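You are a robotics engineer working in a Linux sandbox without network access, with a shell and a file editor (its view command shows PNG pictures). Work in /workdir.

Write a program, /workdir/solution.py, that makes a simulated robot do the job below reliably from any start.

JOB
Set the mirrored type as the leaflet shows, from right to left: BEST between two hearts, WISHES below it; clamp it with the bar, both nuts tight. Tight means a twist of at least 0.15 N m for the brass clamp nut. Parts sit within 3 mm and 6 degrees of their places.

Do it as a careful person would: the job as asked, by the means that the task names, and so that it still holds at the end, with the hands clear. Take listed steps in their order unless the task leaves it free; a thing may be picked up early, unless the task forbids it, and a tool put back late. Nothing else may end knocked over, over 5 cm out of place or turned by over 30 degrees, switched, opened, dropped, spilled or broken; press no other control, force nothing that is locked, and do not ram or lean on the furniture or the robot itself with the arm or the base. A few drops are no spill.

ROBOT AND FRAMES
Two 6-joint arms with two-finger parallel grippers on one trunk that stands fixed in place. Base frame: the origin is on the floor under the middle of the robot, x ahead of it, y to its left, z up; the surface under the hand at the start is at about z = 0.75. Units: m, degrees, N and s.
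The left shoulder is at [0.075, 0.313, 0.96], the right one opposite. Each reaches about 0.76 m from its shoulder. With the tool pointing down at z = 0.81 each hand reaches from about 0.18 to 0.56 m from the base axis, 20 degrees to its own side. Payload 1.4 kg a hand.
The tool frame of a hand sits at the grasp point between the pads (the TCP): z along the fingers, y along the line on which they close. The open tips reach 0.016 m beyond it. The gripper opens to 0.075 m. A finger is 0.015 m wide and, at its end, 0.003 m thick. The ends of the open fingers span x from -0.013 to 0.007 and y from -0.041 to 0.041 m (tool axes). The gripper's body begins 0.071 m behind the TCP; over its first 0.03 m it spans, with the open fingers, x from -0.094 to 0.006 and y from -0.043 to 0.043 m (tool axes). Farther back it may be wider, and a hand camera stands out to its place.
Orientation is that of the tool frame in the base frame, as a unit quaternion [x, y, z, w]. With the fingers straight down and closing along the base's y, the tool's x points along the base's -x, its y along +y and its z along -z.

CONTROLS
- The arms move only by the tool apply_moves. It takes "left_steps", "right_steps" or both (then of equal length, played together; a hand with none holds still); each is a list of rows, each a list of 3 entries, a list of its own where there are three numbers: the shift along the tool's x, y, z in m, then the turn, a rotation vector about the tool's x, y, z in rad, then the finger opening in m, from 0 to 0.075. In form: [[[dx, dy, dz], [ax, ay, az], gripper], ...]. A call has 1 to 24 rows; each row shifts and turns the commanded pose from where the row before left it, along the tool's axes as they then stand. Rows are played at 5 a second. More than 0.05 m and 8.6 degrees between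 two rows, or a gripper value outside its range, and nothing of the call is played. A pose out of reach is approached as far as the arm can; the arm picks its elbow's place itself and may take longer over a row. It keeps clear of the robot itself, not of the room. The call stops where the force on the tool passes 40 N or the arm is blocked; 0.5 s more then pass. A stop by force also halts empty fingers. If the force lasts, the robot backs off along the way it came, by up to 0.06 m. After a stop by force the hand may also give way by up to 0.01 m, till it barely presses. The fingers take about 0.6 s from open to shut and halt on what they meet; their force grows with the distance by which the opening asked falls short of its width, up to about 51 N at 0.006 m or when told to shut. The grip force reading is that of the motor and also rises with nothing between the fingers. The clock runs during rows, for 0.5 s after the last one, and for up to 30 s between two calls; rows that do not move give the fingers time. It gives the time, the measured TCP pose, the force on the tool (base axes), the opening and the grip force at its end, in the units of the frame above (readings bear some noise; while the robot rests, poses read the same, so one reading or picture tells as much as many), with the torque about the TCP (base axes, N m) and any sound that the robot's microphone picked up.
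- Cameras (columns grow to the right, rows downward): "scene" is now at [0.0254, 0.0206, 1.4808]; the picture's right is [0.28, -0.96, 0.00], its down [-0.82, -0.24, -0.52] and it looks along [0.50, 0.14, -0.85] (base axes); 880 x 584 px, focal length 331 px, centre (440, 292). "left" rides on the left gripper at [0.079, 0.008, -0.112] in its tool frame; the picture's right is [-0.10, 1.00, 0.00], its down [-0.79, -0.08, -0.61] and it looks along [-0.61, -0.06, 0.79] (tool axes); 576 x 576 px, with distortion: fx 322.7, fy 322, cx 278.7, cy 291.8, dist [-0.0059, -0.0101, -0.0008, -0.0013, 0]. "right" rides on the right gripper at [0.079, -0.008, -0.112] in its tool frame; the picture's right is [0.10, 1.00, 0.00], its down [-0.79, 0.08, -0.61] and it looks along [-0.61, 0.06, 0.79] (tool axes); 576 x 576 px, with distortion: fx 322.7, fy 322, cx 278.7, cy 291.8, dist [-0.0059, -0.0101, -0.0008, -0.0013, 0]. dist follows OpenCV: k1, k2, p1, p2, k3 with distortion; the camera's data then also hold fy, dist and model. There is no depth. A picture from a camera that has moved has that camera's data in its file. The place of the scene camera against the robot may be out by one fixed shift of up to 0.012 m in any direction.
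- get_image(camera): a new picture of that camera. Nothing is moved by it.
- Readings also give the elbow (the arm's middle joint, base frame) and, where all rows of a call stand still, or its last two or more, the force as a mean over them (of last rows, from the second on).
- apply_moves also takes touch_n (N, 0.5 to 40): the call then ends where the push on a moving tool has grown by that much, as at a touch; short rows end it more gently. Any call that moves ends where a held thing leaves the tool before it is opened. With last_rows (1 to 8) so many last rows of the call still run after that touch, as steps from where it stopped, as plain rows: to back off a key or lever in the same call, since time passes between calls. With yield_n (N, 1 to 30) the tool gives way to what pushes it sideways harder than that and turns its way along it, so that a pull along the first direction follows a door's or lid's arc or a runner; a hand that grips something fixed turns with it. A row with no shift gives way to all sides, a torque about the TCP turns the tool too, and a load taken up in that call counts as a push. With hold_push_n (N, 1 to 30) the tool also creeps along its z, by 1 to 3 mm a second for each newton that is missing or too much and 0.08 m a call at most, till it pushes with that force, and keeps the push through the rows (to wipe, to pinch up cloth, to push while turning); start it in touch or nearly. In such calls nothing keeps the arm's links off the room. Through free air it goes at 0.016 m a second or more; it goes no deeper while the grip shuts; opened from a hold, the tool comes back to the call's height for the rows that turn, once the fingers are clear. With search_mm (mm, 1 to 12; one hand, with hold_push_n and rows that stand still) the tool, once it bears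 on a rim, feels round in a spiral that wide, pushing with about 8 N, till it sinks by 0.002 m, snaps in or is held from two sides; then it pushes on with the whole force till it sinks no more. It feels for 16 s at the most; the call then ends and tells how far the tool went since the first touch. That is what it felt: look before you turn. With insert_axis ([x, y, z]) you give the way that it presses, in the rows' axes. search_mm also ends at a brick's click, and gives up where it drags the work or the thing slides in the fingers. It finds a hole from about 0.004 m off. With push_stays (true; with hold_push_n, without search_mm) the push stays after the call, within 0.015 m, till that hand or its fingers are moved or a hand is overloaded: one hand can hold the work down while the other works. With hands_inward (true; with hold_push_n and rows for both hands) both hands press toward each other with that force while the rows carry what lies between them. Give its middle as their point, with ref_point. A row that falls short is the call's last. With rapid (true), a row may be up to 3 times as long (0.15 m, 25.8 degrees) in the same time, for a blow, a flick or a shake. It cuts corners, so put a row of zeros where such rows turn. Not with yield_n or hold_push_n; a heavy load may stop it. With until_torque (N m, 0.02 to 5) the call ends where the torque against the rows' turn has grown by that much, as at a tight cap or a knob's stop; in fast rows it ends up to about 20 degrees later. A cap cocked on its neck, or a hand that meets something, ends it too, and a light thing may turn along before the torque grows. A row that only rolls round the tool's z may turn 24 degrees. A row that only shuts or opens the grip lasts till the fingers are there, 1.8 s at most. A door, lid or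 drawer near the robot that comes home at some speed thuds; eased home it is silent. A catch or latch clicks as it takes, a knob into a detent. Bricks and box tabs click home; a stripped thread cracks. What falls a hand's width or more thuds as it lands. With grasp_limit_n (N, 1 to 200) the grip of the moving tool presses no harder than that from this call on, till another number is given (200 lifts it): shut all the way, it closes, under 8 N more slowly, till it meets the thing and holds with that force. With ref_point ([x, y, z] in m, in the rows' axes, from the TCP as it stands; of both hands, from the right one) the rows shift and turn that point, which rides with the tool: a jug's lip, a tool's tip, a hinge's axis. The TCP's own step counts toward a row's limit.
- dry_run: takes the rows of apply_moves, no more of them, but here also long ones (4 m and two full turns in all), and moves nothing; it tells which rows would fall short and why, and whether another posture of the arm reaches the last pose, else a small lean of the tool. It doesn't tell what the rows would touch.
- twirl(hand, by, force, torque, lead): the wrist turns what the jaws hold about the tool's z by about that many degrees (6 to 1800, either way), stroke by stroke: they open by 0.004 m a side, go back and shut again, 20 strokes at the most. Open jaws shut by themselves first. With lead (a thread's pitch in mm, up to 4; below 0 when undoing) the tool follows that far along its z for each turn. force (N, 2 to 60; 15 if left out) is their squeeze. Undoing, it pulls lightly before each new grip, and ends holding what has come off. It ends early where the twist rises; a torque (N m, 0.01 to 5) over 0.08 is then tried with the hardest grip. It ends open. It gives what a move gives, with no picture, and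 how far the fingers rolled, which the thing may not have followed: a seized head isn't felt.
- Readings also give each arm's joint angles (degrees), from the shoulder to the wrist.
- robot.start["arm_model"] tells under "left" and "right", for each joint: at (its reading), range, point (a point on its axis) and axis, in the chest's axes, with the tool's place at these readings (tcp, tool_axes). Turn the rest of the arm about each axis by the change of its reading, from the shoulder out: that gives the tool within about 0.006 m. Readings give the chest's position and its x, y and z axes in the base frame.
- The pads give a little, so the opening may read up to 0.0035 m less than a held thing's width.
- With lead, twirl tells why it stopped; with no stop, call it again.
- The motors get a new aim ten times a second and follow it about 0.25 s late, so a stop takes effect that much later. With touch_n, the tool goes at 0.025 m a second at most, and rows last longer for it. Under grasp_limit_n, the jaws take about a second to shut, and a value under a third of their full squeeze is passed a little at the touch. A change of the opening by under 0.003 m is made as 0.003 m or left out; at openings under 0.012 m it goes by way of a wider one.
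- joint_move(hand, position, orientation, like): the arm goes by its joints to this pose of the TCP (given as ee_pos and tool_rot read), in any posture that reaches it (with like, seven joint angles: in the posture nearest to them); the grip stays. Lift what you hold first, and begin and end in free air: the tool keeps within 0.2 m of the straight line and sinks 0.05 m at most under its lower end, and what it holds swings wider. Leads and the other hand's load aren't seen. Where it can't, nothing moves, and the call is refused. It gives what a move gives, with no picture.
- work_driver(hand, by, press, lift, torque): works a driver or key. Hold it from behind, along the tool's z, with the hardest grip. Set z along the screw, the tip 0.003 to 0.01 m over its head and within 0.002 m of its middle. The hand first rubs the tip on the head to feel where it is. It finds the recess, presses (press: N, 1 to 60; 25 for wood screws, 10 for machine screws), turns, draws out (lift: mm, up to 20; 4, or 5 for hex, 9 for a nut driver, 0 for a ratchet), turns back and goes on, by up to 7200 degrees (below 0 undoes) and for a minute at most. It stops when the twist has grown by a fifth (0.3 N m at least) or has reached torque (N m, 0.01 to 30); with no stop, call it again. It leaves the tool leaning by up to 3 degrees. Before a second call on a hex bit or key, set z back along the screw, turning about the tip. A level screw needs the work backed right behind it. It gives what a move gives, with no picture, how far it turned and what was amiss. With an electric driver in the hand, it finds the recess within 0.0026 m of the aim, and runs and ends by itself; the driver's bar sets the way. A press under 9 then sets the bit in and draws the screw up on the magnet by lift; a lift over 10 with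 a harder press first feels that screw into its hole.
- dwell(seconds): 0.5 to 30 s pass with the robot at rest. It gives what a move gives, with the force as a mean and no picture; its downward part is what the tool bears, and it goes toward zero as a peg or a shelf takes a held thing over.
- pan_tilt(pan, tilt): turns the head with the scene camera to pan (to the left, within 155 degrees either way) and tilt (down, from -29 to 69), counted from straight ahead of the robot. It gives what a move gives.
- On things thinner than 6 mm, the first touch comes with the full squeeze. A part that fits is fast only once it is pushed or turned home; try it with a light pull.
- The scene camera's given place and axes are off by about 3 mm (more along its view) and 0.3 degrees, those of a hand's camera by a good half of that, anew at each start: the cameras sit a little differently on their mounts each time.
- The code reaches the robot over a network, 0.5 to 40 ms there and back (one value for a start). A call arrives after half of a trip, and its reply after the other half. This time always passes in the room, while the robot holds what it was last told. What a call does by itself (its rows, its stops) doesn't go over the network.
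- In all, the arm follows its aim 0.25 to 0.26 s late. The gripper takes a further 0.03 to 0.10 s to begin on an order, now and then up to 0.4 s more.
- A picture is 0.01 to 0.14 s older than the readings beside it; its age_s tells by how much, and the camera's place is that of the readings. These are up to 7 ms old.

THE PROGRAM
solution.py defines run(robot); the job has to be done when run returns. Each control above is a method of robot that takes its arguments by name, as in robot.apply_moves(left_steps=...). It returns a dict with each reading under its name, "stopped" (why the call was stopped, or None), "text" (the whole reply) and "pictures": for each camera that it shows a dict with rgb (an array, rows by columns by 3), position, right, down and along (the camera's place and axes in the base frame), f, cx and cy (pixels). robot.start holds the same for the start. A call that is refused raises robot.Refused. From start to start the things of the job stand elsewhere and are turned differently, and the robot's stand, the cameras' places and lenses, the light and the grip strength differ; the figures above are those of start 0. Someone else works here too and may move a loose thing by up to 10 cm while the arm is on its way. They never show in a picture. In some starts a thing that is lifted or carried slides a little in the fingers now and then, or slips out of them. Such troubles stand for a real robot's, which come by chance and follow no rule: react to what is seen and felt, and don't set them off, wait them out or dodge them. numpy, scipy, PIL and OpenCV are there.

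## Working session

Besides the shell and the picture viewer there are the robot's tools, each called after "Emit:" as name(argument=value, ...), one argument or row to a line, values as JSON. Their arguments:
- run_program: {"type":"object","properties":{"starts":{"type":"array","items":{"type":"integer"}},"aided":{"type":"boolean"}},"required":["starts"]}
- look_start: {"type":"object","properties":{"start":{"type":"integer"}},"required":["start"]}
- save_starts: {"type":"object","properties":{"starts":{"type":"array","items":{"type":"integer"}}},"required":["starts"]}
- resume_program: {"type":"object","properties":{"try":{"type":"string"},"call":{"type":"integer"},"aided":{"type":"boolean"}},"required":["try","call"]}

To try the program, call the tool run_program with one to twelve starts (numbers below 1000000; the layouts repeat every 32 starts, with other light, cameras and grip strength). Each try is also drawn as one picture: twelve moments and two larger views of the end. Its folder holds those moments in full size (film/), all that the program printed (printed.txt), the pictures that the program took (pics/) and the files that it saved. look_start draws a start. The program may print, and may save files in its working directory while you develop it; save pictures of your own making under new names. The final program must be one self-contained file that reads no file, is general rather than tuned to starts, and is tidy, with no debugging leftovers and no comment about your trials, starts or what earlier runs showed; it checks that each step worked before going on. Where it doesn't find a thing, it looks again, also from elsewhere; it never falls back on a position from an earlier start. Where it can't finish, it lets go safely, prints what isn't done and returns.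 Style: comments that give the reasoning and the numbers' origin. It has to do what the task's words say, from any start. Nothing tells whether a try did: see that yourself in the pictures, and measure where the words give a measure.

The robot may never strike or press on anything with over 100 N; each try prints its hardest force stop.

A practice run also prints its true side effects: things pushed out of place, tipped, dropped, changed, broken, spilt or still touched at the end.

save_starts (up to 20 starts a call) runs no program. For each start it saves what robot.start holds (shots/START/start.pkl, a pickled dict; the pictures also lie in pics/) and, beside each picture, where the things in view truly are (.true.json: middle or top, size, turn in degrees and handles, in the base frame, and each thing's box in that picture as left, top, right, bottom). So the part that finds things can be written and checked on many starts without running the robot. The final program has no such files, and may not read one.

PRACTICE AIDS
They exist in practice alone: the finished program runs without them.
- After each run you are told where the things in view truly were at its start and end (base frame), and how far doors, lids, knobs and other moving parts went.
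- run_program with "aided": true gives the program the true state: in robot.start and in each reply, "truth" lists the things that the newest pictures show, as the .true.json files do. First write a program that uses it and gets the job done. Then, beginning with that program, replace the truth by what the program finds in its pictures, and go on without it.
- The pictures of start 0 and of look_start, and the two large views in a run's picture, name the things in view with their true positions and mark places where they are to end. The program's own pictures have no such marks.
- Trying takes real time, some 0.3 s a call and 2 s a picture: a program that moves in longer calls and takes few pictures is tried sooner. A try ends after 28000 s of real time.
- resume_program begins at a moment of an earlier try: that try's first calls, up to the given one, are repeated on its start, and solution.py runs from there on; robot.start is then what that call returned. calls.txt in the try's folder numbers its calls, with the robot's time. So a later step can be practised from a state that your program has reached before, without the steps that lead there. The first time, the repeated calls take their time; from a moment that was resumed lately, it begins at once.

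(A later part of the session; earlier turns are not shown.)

```bash
cd /workdir; wc -l src/*.py dev/*.py | tail -60; ls runs | tail -30
```

```text
   148 src/a_geometry.py
    73 src/b_shapes.py
   225 src/c_vision.py
    38 src/d_chase.py
    99 src/e_parts.py
    42 src/f_world.py
   208 src/g_hand.py
    54 src/h_setup.py
    41 src/i_survey.py
   202 src/j_find.py
     7 dev/build.py
    37 dev/devlog.py
    40 dev/lib.py
    15 dev/mont.py
     7 dev/survey.py
    18 dev/t1.py
     7 dev/t10.py
    14 dev/t11.py
    64 dev/t12.py
    11 dev/t13.py
    20 dev/t14.py
     7 dev/t15.py
    15 dev/t16.py
     7 dev/t17.py
    13 dev/t18.py
     7 dev/t19.py
    26 dev/t2.py
    12 dev/t20.py
    15 dev/t21.py
     5 dev/t22.py
     8 dev/t23.py
    12 dev/t24.py
    14 dev/t25.py
     7 dev/t26.py
    13 dev/t27.py
    19 dev/t28.py
    19 dev/t29.py
    23 dev/t3.py
    11 dev/t30.py
    17 dev/t31.py
    15 dev/t32.py
    24 dev/t33.py
    33 dev/t4.py
    49 dev/t5.py
    32 dev/t6.py
    29 dev/t7.py
    29 dev/t8.py
    13 dev/t9.py
    47 dev/x_collect.py
    43 dev/x_common.py
    12 dev/x_grip.py
    34 dev/x_hyst.py
    98 dev/x_ins.py
    64 dev/x_ins2.py
    63 dev/x_ins3.py
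    18 dev/x_osc.py
    16 dev/x_stiff.py
    38 dev/x_survey.py
    10 dev/x_survey2.py
  2287 total
005_start0
005_start12
005_start3
006_start0
006_start13
006_start19
006_start2
007_start0
008_start0
009_start0
010_start0
011_start0
012_start0
012_start18
012_start19
012_start3
013_start0
013_start19
014_start0
014_start1
014_start10
014_start13
014_start14
014_start2
014_start3
014_start4
014_start5
014_start6
014_start7
014_start8
```

```bash
cd /workdir; cat src/a_geometry.py src/b_shapes.py src/c_vision.py
```

```text
import copy
import itertools

import cv2
import numpy as np
from scipy.spatial.transform import Rotation

MM = 0.001
EX, EY, EZ = np.eye(3)
HANDS = ("left", "right")


class Failure(Exception):
    """A step didn't work."""


# ---------------------------------------------------------------- poses (4 x 4 matrices)

def pose(rot=None, pos=None):
    out = np.eye(4)
    if rot is not None:
        out[:3, :3] = rot
    if pos is not None:
        out[:3, 3] = pos
    return out


def inv(T):
    return pose(T[:3, :3].T, -T[:3, :3].T @ T[:3, 3])


def rotation(vector):
    return cv2.Rodrigues(np.asarray(vector, float))[0]


def rotvec(R):
    return Rotation.from_matrix(R).as_rotvec()


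def about(axis, degrees):
    return rotation(np.asarray(axis, float) * np.radians(degrees))


def apply(T, points):
    return np.asarray(points) @ T[:3, :3].T + T[:3, 3]


def shifted(T, by):
    return pose(T[:3, :3], T[:3, 3] + by)


def unit(v):
    return v / (np.linalg.norm(v, axis=-1, keepdims=True) + 1e-12)


def distance(a, b):
    """Between two poses' origins."""
    return float(np.linalg.norm(a[:3, 3] - b[:3, 3]))


def angle(a, b):
    """Between two poses' orientations, in degrees."""
    return float(np.degrees(np.arccos(np.clip((np.trace(a[:3, :3].T @ b[:3, :3]) - 1) / 2, -1, 1))))


def heading(v):
    return float(np.degrees(np.arctan2(v[1], v[0])))


def wrap(degrees):
    return (degrees + 180.0) % 360.0 - 180.0


def tool_down(yaw, pitch=0.0, roll=0.0):
    """Fingers down and the camera on the robot's side, then turned by yaw about the vertical.
    pitch turns about the closing line (above 0 the camera comes down), roll tips that line."""
    return about(EZ, yaw) @ about(EX, roll) @ about(EY, -pitch) @ np.diag([-1.0, 1.0, -1.0])


# ---------------------------------------------------------------- the arm
# Link lengths and ranges are those of robot.start["arm_model"]. The joints are counted so that
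# both arms share one formula: 1 and 6 about +z, 2 to 4 about +y, 5 about +x.

ARM_BASE = {"left": np.array([0.06, 0.3, 0.96]), "right": np.array([0.06, -0.3, 0.96])}
SHOULDER_OUT, UPPER_ARM, FOREARM, WRIST_LINK = 0.02, 0.264, np.array([0.245, 0.06]), 0.074
WRIST_IN_TOOL = np.array([-0.044, 0.0, -0.1663])
JOINT_LOW = np.radians([-145, -88, 2, -88, -88, -118])
JOINT_HIGH = np.radians([145, 118, 175, 88, 88, 118])
JOINT_AXES = np.array([EZ, EY, EY, EY, EX, EZ])
JOINT_ZERO = np.radians([0, 0, 90, 90, 0, 0])
LINKS = np.array([[0, 0, 0], [SHOULDER_OUT, 0, 0], [0, 0, UPPER_ARM], [FOREARM[0], 0, FOREARM[1]],
                  [0, 0, -WRIST_LINK], [0, 0, 0]])
FLANGE = pose(np.diag([-1.0, 1.0, -1.0]), [WRIST_IN_TOOL[0], 0.0, WRIST_IN_TOOL[2]])


def joint_frames(hand, q):
    T = pose(pos=ARM_BASE[hand])
    frames = []
    for link, axis, turn in zip(LINKS, JOINT_AXES, q - JOINT_ZERO):
        T = T @ pose(rotation(axis * turn), link)
        frames.append(T)
    return frames


def forward(hand, q):
    return joint_frames(hand, q)[-1] @ FLANGE


def inverse(hand, T):
    """Joint angles (elbow up) for tool poses of shape (..., 4, 4), and the room that is left in
    degrees to the nearest joint's end or to the stretched arm; below 0 is out of reach."""
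    R = T[..., :3, :3]
    wrist = T[..., :3, 3] + R @ WRIST_IN_TOOL - ARM_BASE[hand]
    q1 = np.arctan2(wrist[..., 1], wrist[..., 0])
    out = np.stack([np.cos(q1), np.sin(q1), 0 * q1], -1)
    side = np.stack([-np.sin(q1), np.cos(q1), 0 * q1], -1)
    z = R[..., 2]
    q5 = np.arcsin(np.clip((z * side).sum(-1), -1, 1))
    slope = np.arctan2(-(z * out).sum(-1), -z[..., 2])
    axis5 = out * np.cos(slope)[..., None] - EZ * np.sin(slope)[..., None]
    q6 = np.arctan2(-(R[..., 1] * axis5).sum(-1), -(R[..., 0] * axis5).sum(-1))
    r = np.hypot(wrist[..., 0], wrist[..., 1]) + WRIST_LINK * np.sin(slope) - SHOULDER_OUT
    h = wrist[..., 2] + WRIST_LINK * np.cos(slope)
    fore, span = np.hypot(*FOREARM), np.hypot(r, h)
    cosine = (span ** 2 - UPPER_ARM ** 2 - fore ** 2) / (2 * UPPER_ARM * fore)
    bend = np.arccos(np.clip(cosine, -1, 1))
    q2 = np.arctan2(r, h) - np.arctan2(fore * np.sin(bend), UPPER_ARM + fore * np.cos(bend))
    q3 = bend + np.arctan2(FOREARM[1], FOREARM[0])
    q = np.stack([q1, q2, q3, slope + np.pi - q2 - q3, q5, q6], -1)
    room = np.degrees(np.minimum(q - JOINT_LOW, JOINT_HIGH - q).min(-1))
    # A nearly stretched arm is ill-conditioned: 1 mm of spare span counts as 1 degree of room.
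    return q, np.minimum(room, (UPPER_ARM + fore - span) / MM)


def read_pose(reply, hand):
    return pose(Rotation.from_quat(reply[hand + "_tool_rot"]).as_matrix(), reply[hand + "_ee_pos"])


def between(a, b, share):
    """The pose that lies this share of the way from a to b."""
    turn = rotvec(a[:3, :3].T @ b[:3, :3])
    return pose(a[:3, :3] @ rotation(turn * share), a[:3, 3] + share * (b[:3, 3] - a[:3, 3]))


def row(a, b, gap):
    """The row of apply_moves that leads from pose a to pose b."""
    step = inv(a) @ b
    return [step[:3, 3].tolist(), rotvec(step[:3, :3]).tolist(), float(gap)]
# ---------------------------------------------------------------- solid shapes
# A box is a pose and three half sizes.

def box(low, high, unit_length=MM):
    low, high = np.array(low) * unit_length, np.array(high) * unit_length
    return pose(pos=(low + high) / 2), np.abs(high - low) / 2


def placed(T, boxes):
    return [(T @ frame, half) for frame, half in boxes]


SIGNS = np.array(list(itertools.product((-1, 1), repeat=3)))


def corners(boxes):
    return np.concatenate([apply(frame, SIGNS * half) for frame, half in boxes])


def gaps(points, boxes, limit=0.03):
    """Each point's distance from the nearest box, below 0 inside one, and no more than limit."""
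    flat = points.reshape(-1, 3)
    out = np.full(len(flat), limit)
    x, y, z = np.ascontiguousarray(flat.T)
    for frame, half in boxes:
        middle, span = frame[:3, 3], np.abs(frame[:3, :3]) @ half + limit
        near = np.flatnonzero((np.abs(y - middle[1]) < span[1]) & (z < middle[2] + span[2]))
        near = near[np.abs(x[near] - middle[0]) < span[0]]
        if len(near):
            beyond = np.abs((flat[near] - middle) @ frame[:3, :3]) - half
            gap = np.linalg.norm(np.maximum(beyond, 0), axis=1) + np.minimum(beyond.max(1), 0)
            out[near] = np.minimum(out[near], gap)
    return out.reshape(points.shape[:-1])


def in_sight(points, eye, boxes):
    """Which points an eye, or eyes of shape (n, 1, 3), see past the boxes. Points on a box's
    surface count as outside it."""
    seen = True
    for frame, half in boxes:
        start, way = apply(inv(frame), points), (eye - points) @ frame[:3, :3] + 1e-9
        a, b = (0.1 * MM - half - start) / way, (half - 0.1 * MM - start) / way
        low, high = np.minimum(a, b), np.maximum(a, b)
        enter = np.maximum(np.maximum(low[..., 0], low[..., 1]), low[..., 2])
        leave = np.minimum(np.minimum(high[..., 0], high[..., 1]), high[..., 2])
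        seen = seen & ((enter > leave) | (leave < 0) | (enter > 1))
    return seen


# A finger as the other hand's camera shows it, in mm and tool axes: at each z, how far it reaches
# back along x and how thick it is. Its front edge is straight, at x = 7.
FINGER = np.array([[-62, -90, 25], [-50, -90, 24], [-36, -70, 18], [-22, -45, 12], [-12, -34, 7], [0, -21, 5], [17, -4, 2.5]])
FINGER_FRONT = 7


def finger_points(gap, side, levels):
    points = []
    for z in levels:
        back, thick = (np.interp(z, FINGER[:, 0], FINGER[:, k]) for k in (1, 2))
        for x in np.linspace(back, FINGER_FRONT, int((FINGER_FRONT - back) / (7 if z > -20 else 14)) + 2):
            points += [[x * MM, side * (gap / 2 + y * MM), z * MM] for y in (0, thick)]
    return np.array(points)


def gripper_points(gap):
    """Points on the outside of the hand, and for each the distance that it should keep."""
    fingers = np.concatenate([finger_points(gap, side, (17, 11, 4, -4, -12, -22, -36, -50)) for side in (-1, 1)])
    body = [(x, y, z) for x in np.linspace(-94, 7, 5) for y in (-45, -15, 15, 45) for z in (-55, -85)]
    wrist = [(-44 + 36 * np.cos(a), 36 * np.sin(a), z) for a in np.arange(8) * np.pi / 4 for z in (-130, -195)]
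    camera = [(x, y, z) for x, z in ((92, -105), (74, -108), (104, -128), (45, -112)) for y in (-20, 0, 20)]
    points = np.concatenate([fingers, np.array(body + wrist + camera) * MM])
    # The tips are steered by sight; farther up, an error of 2 degrees in the hand's lean adds to that.
    return points, np.minimum(1.5 * MM + 0.035 * np.linalg.norm(points - [0, 0, 0.017], axis=1), 6 * MM)
# ---------------------------------------------------------------- pictures and edge fitting

MIX = np.array([[0.4, 1, 1], [0.45, 0, -1], [0.15, -1, 0]], np.float32)   # RGB to light, warm, reddish


class View:
    """One picture with its camera's pose; pixel (0, 0) is the middle of the top left pixel."""

    def __init__(self, picture, camera=None):
        self.rgb = np.asarray(picture["rgb"])
        self.focal = np.array([picture["f"], picture.get("fy", picture["f"])], float)
        self.centre = np.array([picture["cx"], picture["cy"]], float) - 0.5
        self.dist = np.asarray(picture.get("dist", np.zeros(5)), float)
        u, _, vt = np.linalg.svd(np.stack([picture["right"], picture["down"], picture["along"]], 1))
        self.given = pose(u @ vt, picture["position"])
        self.camera = self.given if camera is None else camera
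        self.free = np.ones(self.rgb.shape[:2], np.uint8)
        # Logarithms make steps of brightness and of colour independent of exposure and colour cast.
        self.smooth = cv2.GaussianBlur(self.rgb.astype(np.float32), (0, 0), 0.6) + 12.0
        self.channels = np.log(self.smooth) @ MIX
        self.edges = self.nearness = None

    def pixels(self, local):
        """Of points in the camera's own frame."""
        xy = local[..., :2] / np.maximum(local[..., 2:], 0.01)
        x, y = xy[..., 0], xy[..., 1]
        k1, k2, p1, p2, _ = self.dist
        r2 = np.minimum(x * x + y * y, 2.5)
        radial = 1 + k1 * r2 + k2 * r2 * r2
        bent = np.stack([x * radial + 2 * p1 * x * y + p2 * (r2 + 2 * x * x),
                         y * radial + 2 * p2 * x * y + p1 * (r2 + 2 * y * y)], -1)
        return bent * self.focal + self.centre

    def project(self, points):
        return self.pixels(apply(inv(self.camera), points))

    def on_plane(self, px, z):
        """Where the lines of sight through these pixels meet the level plane at height z."""
        px = np.asarray(px, float)
        local = np.concatenate([(px - self.centre) / self.focal, np.ones(px.shape[:-1] + (1,))], -1)
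        for _ in range(2):
            local[..., :2] += (px - self.pixels(local)) / self.focal
        rays = local @ self.camera[:3, :3].T
        return self.camera[:3, 3] + rays * ((z - self.camera[2, 3]) / np.minimum(rays[..., 2:], -0.02))

    def sample(self, image, px):
        flat = np.asarray(px, np.float32).reshape(-1, px.shape[-2] if px.ndim > 2 else 1, 2)
        values = cv2.remap(image, flat, None, cv2.INTER_LINEAR, borderMode=cv2.BORDER_REPLICATE)
        return values.reshape(px.shape[:-1] + image.shape[2:])

    def hide(self, points, margin=3):
        """Takes what a convex thing with these corners covers, and a margin in pixels, out of use."""
        local = apply(inv(self.camera), points)
        if local[:, 2].min() > 0.02:
            hull = cv2.convexHull(np.rint(self.pixels(local)).astype(np.int32))
            cv2.fillConvexPoly(self.free, hull, 0)
            if margin:
                cv2.polylines(self.free, [hull], True, 0, 2 * margin)

    def without(self, boxes, margin=3):
        """A copy in which these boxes are out of use."""
        view = copy.copy(self)
        view.free = self.free.copy()
        for one in boxes:
            view.hide(corners([one]), margin)
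        return view

    def sees(self, px, border=4):
        """Which pixels lie in the picture and are in use."""
        h, w = self.free.shape
        x, y = np.rint(px[..., 0]).astype(int), np.rint(px[..., 1]).astype(int)
        inside = (x >= border) & (x < w - border) & (y >= border) & (y < h - border)
        return inside & (self.free[np.clip(y, 0, h - 1), np.clip(x, 0, w - 1)] > 0)


# An edge point is a row: place (3), tangent (3), kind. Seen from outside a face whose outline runs
# anticlockwise, the kind tells what lies inside the outline.
ANY, DARKER, LIGHTER, GREYER, REDDER = range(5)


def edge_points(outline, kind, step, closed=True, trim=0.0):
    outline = np.asarray(outline, float)
    out = []
    for a, b in zip(outline, np.roll(outline, -1, 0) if closed else outline[1:]):
        length = np.linalg.norm(b - a)
        count = max(1, int(round((length - 2 * trim) / step)))
        along = (trim + (np.arange(count) + 0.5) / count * (length - 2 * trim)) / length
        out.append(np.column_stack([a + along[:, None] * (b - a),
                                    np.tile(np.append((b - a) / length, kind), (count, 1))]))
    return np.concatenate(out)


def rectangle(half_x, half_y, z, x=0.0, y=0.0):
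    return np.array([[x + half_x, y + half_y, z], [x - half_x, y + half_y, z],
                     [x - half_x, y - half_y, z], [x + half_x, y - half_y, z]])


def edge_pixels(view, local_pose, edges):
    """Camera-frame points, their pixels, and the picture's normals that point into the outline."""
    local = apply(local_pose, edges[:, :3])
    px = view.pixels(local)
    tangent = unit(view.pixels(local + 0.2 * MM * edges[:, 3:6] @ local_pose[:3, :3].T) - px)
    return local, px, np.stack([tangent[:, 1], -tangent[:, 0]], 1)


def edge_strength(steps, kind):
    """How well steps of (light, warm, reddish), taken inward, fit each kind of edge."""
    light, warm, reddish = steps[..., 0], steps[..., 1], steps[..., 2]
    return np.select([kind == DARKER, kind == LIGHTER, kind == GREYER, kind == REDDER],
                     [-light, light, -0.5 * warm - 0.5 * light, reddish],
                     np.sqrt(light ** 2 + 0.7 * warm ** 2))


def find_edges(view, px, normal, kind, radius):
    """The offset along each normal of the best edge within radius pixels, and its strength."""
    offsets = np.arange(-radius - 1.0, radius + 1.01, 0.5)
    side = np.stack([-normal[:, 1], normal[:, 0]], 1)
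    line = px[:, None] + offsets[:, None] * normal[:, None]
    profile = sum(view.sample(view.smooth, line + k * side[:, None]) for k in (-1, 0, 1))
    # A ratio to the mean, as the logarithm would draw a blurred edge toward its dark side.
    profile = (profile / profile.mean(1, keepdims=True)) @ MIX
    strength = edge_strength(profile[:, 2:] - profile[:, :-2], kind[:, None])
    offsets = offsets[1:-1]
    inner = strength[:, 1:-1]
    peaks = (inner >= strength[:, :-2]) & (inner >= strength[:, 2:]) & (inner > 0)
    # Beyond about 0.04 a pixel an edge is certain; of two certain ones the nearer is meant.
    merit = peaks * inner / (np.abs(inner) + 0.04) * np.exp(-0.5 * (offsets[1:-1] / radius) ** 2)
    best, rows = merit.argmax(1) + 1, np.arange(len(px))
    before, top, after = (strength[rows, best + k] for k in (-1, 0, 1))
    fraction = np.clip(0.5 * (before - after) / np.minimum(before - 2 * top + after, -1e-6), -0.5, 0.5)
    return offsets[best] + 0.5 * fraction, np.where(merit.max(1) > 0, top, 0.0)


def fit_pose(views, edges_for, start, sigma, radii, prior=None, weak=0.012):
    """Fits a model's pose to the edges in the views, with a shrinking search radius.

    edges_for gives the model's visible edge points for a camera at a place in the model's frame.
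    sigma is how far the pose may leave the prior: metres along, radians about the model's axes.
    Returns the pose, the share of the visible points that lie on an edge, and their number."""
    T, prior = start.copy(), start if prior is None else prior
    stiffness = 1.0 / np.asarray(sigma, float) ** 2
    share, count = 0.0, 0
    for radius in radii:
        found = []
        for view in views:
            local_pose = inv(view.camera) @ T
            edges = edges_for(inv(local_pose)[:3, 3])
            local, px, normal = edge_pixels(view, local_pose, edges)
            keep = view.sees(px) & (local[:, 2] > 0.03)
            if keep.any():
                offset, strength = find_edges(view, px[keep], normal[keep], edges[keep, 6], radius)
                found.append((view, edges[keep, :3], px[keep] + offset[:, None] * normal[keep], normal[keep],
                              np.clip(strength / weak - 1.0, 0.0, 1.0)))
        count = sum(len(f[1]) for f in found)
        if count < 8:
            return T, 0.0, count
        for scale in (0.6 * radius, 0.4 * radius, 0.3 * radius):
            off = inv(prior) @ T
            normal_matrix = np.diag(stiffness)
            gradient = -stiffness * np.concatenate([off[:3, 3], cv2.Rodrigues(off[:3, :3])[0].ravel()])
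            good = 0.0
            for view, points, target, normal, trust in found:
                local_pose = inv(view.camera) @ T
                local = apply(local_pose, points)
                miss = ((target - view.pixels(local)) * normal).sum(1)
                pull = normal * view.focal / local[:, 2:]
                pull = np.column_stack([pull, -(pull * local[:, :2]).sum(1) / local[:, 2]]) @ local_pose[:3, :3]
                jacobian = np.column_stack([pull, np.cross(points, pull)])
                weight = trust / (1 + (miss / max(scale, 0.6)) ** 2) ** 2 / max(scale, 1.0) ** 2
                normal_matrix = normal_matrix + (jacobian.T * weight) @ jacobian
                gradient = gradient + (jacobian.T * weight) @ miss
                good += (trust * (np.abs(miss) < 1.0)).sum()
            step = np.linalg.solve(normal_matrix, gradient)
            T = T @ pose(rotation(step[3:]), step[:3])
            share = good / count
    return T, share, count


def loose(mm, degrees):
    """The sigma of fit_pose; each argument is one number or three."""
    return np.concatenate([np.broadcast_to(mm, 3) * MM, np.radians(np.broadcast_to(degrees, 3))])


def edge_maps(view, kinds, spread):
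    """For each kind, 16 maps of how well each pixel's neighbourhood fits an edge of that direction."""
    gx, gy = (cv2.Sobel(view.channels, cv2.CV_32F, *d, scale=0.125) for d in ((1, 0), (0, 1)))
    kernel = np.ones((2 * spread + 1,) * 2, np.uint8)
    maps = {}
    for kind in kinds:
        size = np.hypot(edge_strength(gx, np.array(kind)), edge_strength(gy, np.array(kind)))
        maps[kind] = []
        for k in range(8 if kind == ANY else 16):
            turn = k * np.pi / 8
            across = edge_strength(gx * np.float32(np.cos(turn)) + gy * np.float32(np.sin(turn)), np.array(kind))
            fit = (np.maximum(across, 0) / (size + 1e-4)) ** 4 * size ** 2 / (size ** 2 + 0.02 ** 2)
            fit = cv2.blur(cv2.dilate(fit * view.free, kernel), kernel.shape)
            maps[kind].append(np.pad(fit, PAD))
        if kind == ANY:
            maps[kind] *= 2
    return maps


PAD = 120


def shift_scores(view, maps, T, edges, reach, stride):
    """The model's fit for each shift of its picture by up to reach pixels, and those shifts."""
    local, px, normal = edge_pixels(view, inv(view.camera) @ T, edges)
    reach = reach // stride * stride
    shifts = np.arange(-reach, reach + 1, stride)
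    total = np.zeros((len(shifts),) * 2, np.float32)
    bins = np.rint(np.arctan2(normal[:, 1], normal[:, 0]) / (np.pi / 8)).astype(int) % 16
    h, w = view.free.shape
    for (x, y), k, kind in zip(np.rint(px).astype(int).tolist(), bins.tolist(), edges[:, 6].astype(int).tolist()):
        if reach - PAD <= x < w + PAD - reach and reach - PAD <= y < h + PAD - reach:
            total += maps[kind][k][y + PAD - reach:y + PAD + reach + 1:stride, x + PAD - reach:x + PAD + reach + 1:stride]
    return total / len(edges), shifts


def moved_in_picture(view, T, shift):
    """The pose, turned about the camera so that its picture shifts by so many pixels."""
    local = apply(inv(view.camera), T[:3, 3])
    wanted = local / local[2] + np.append(shift / view.focal, 0.0)
    swing = pose(rotation(np.cross(unit(local), unit(wanted))))
    return view.camera @ swing @ inv(view.camera) @ T
```

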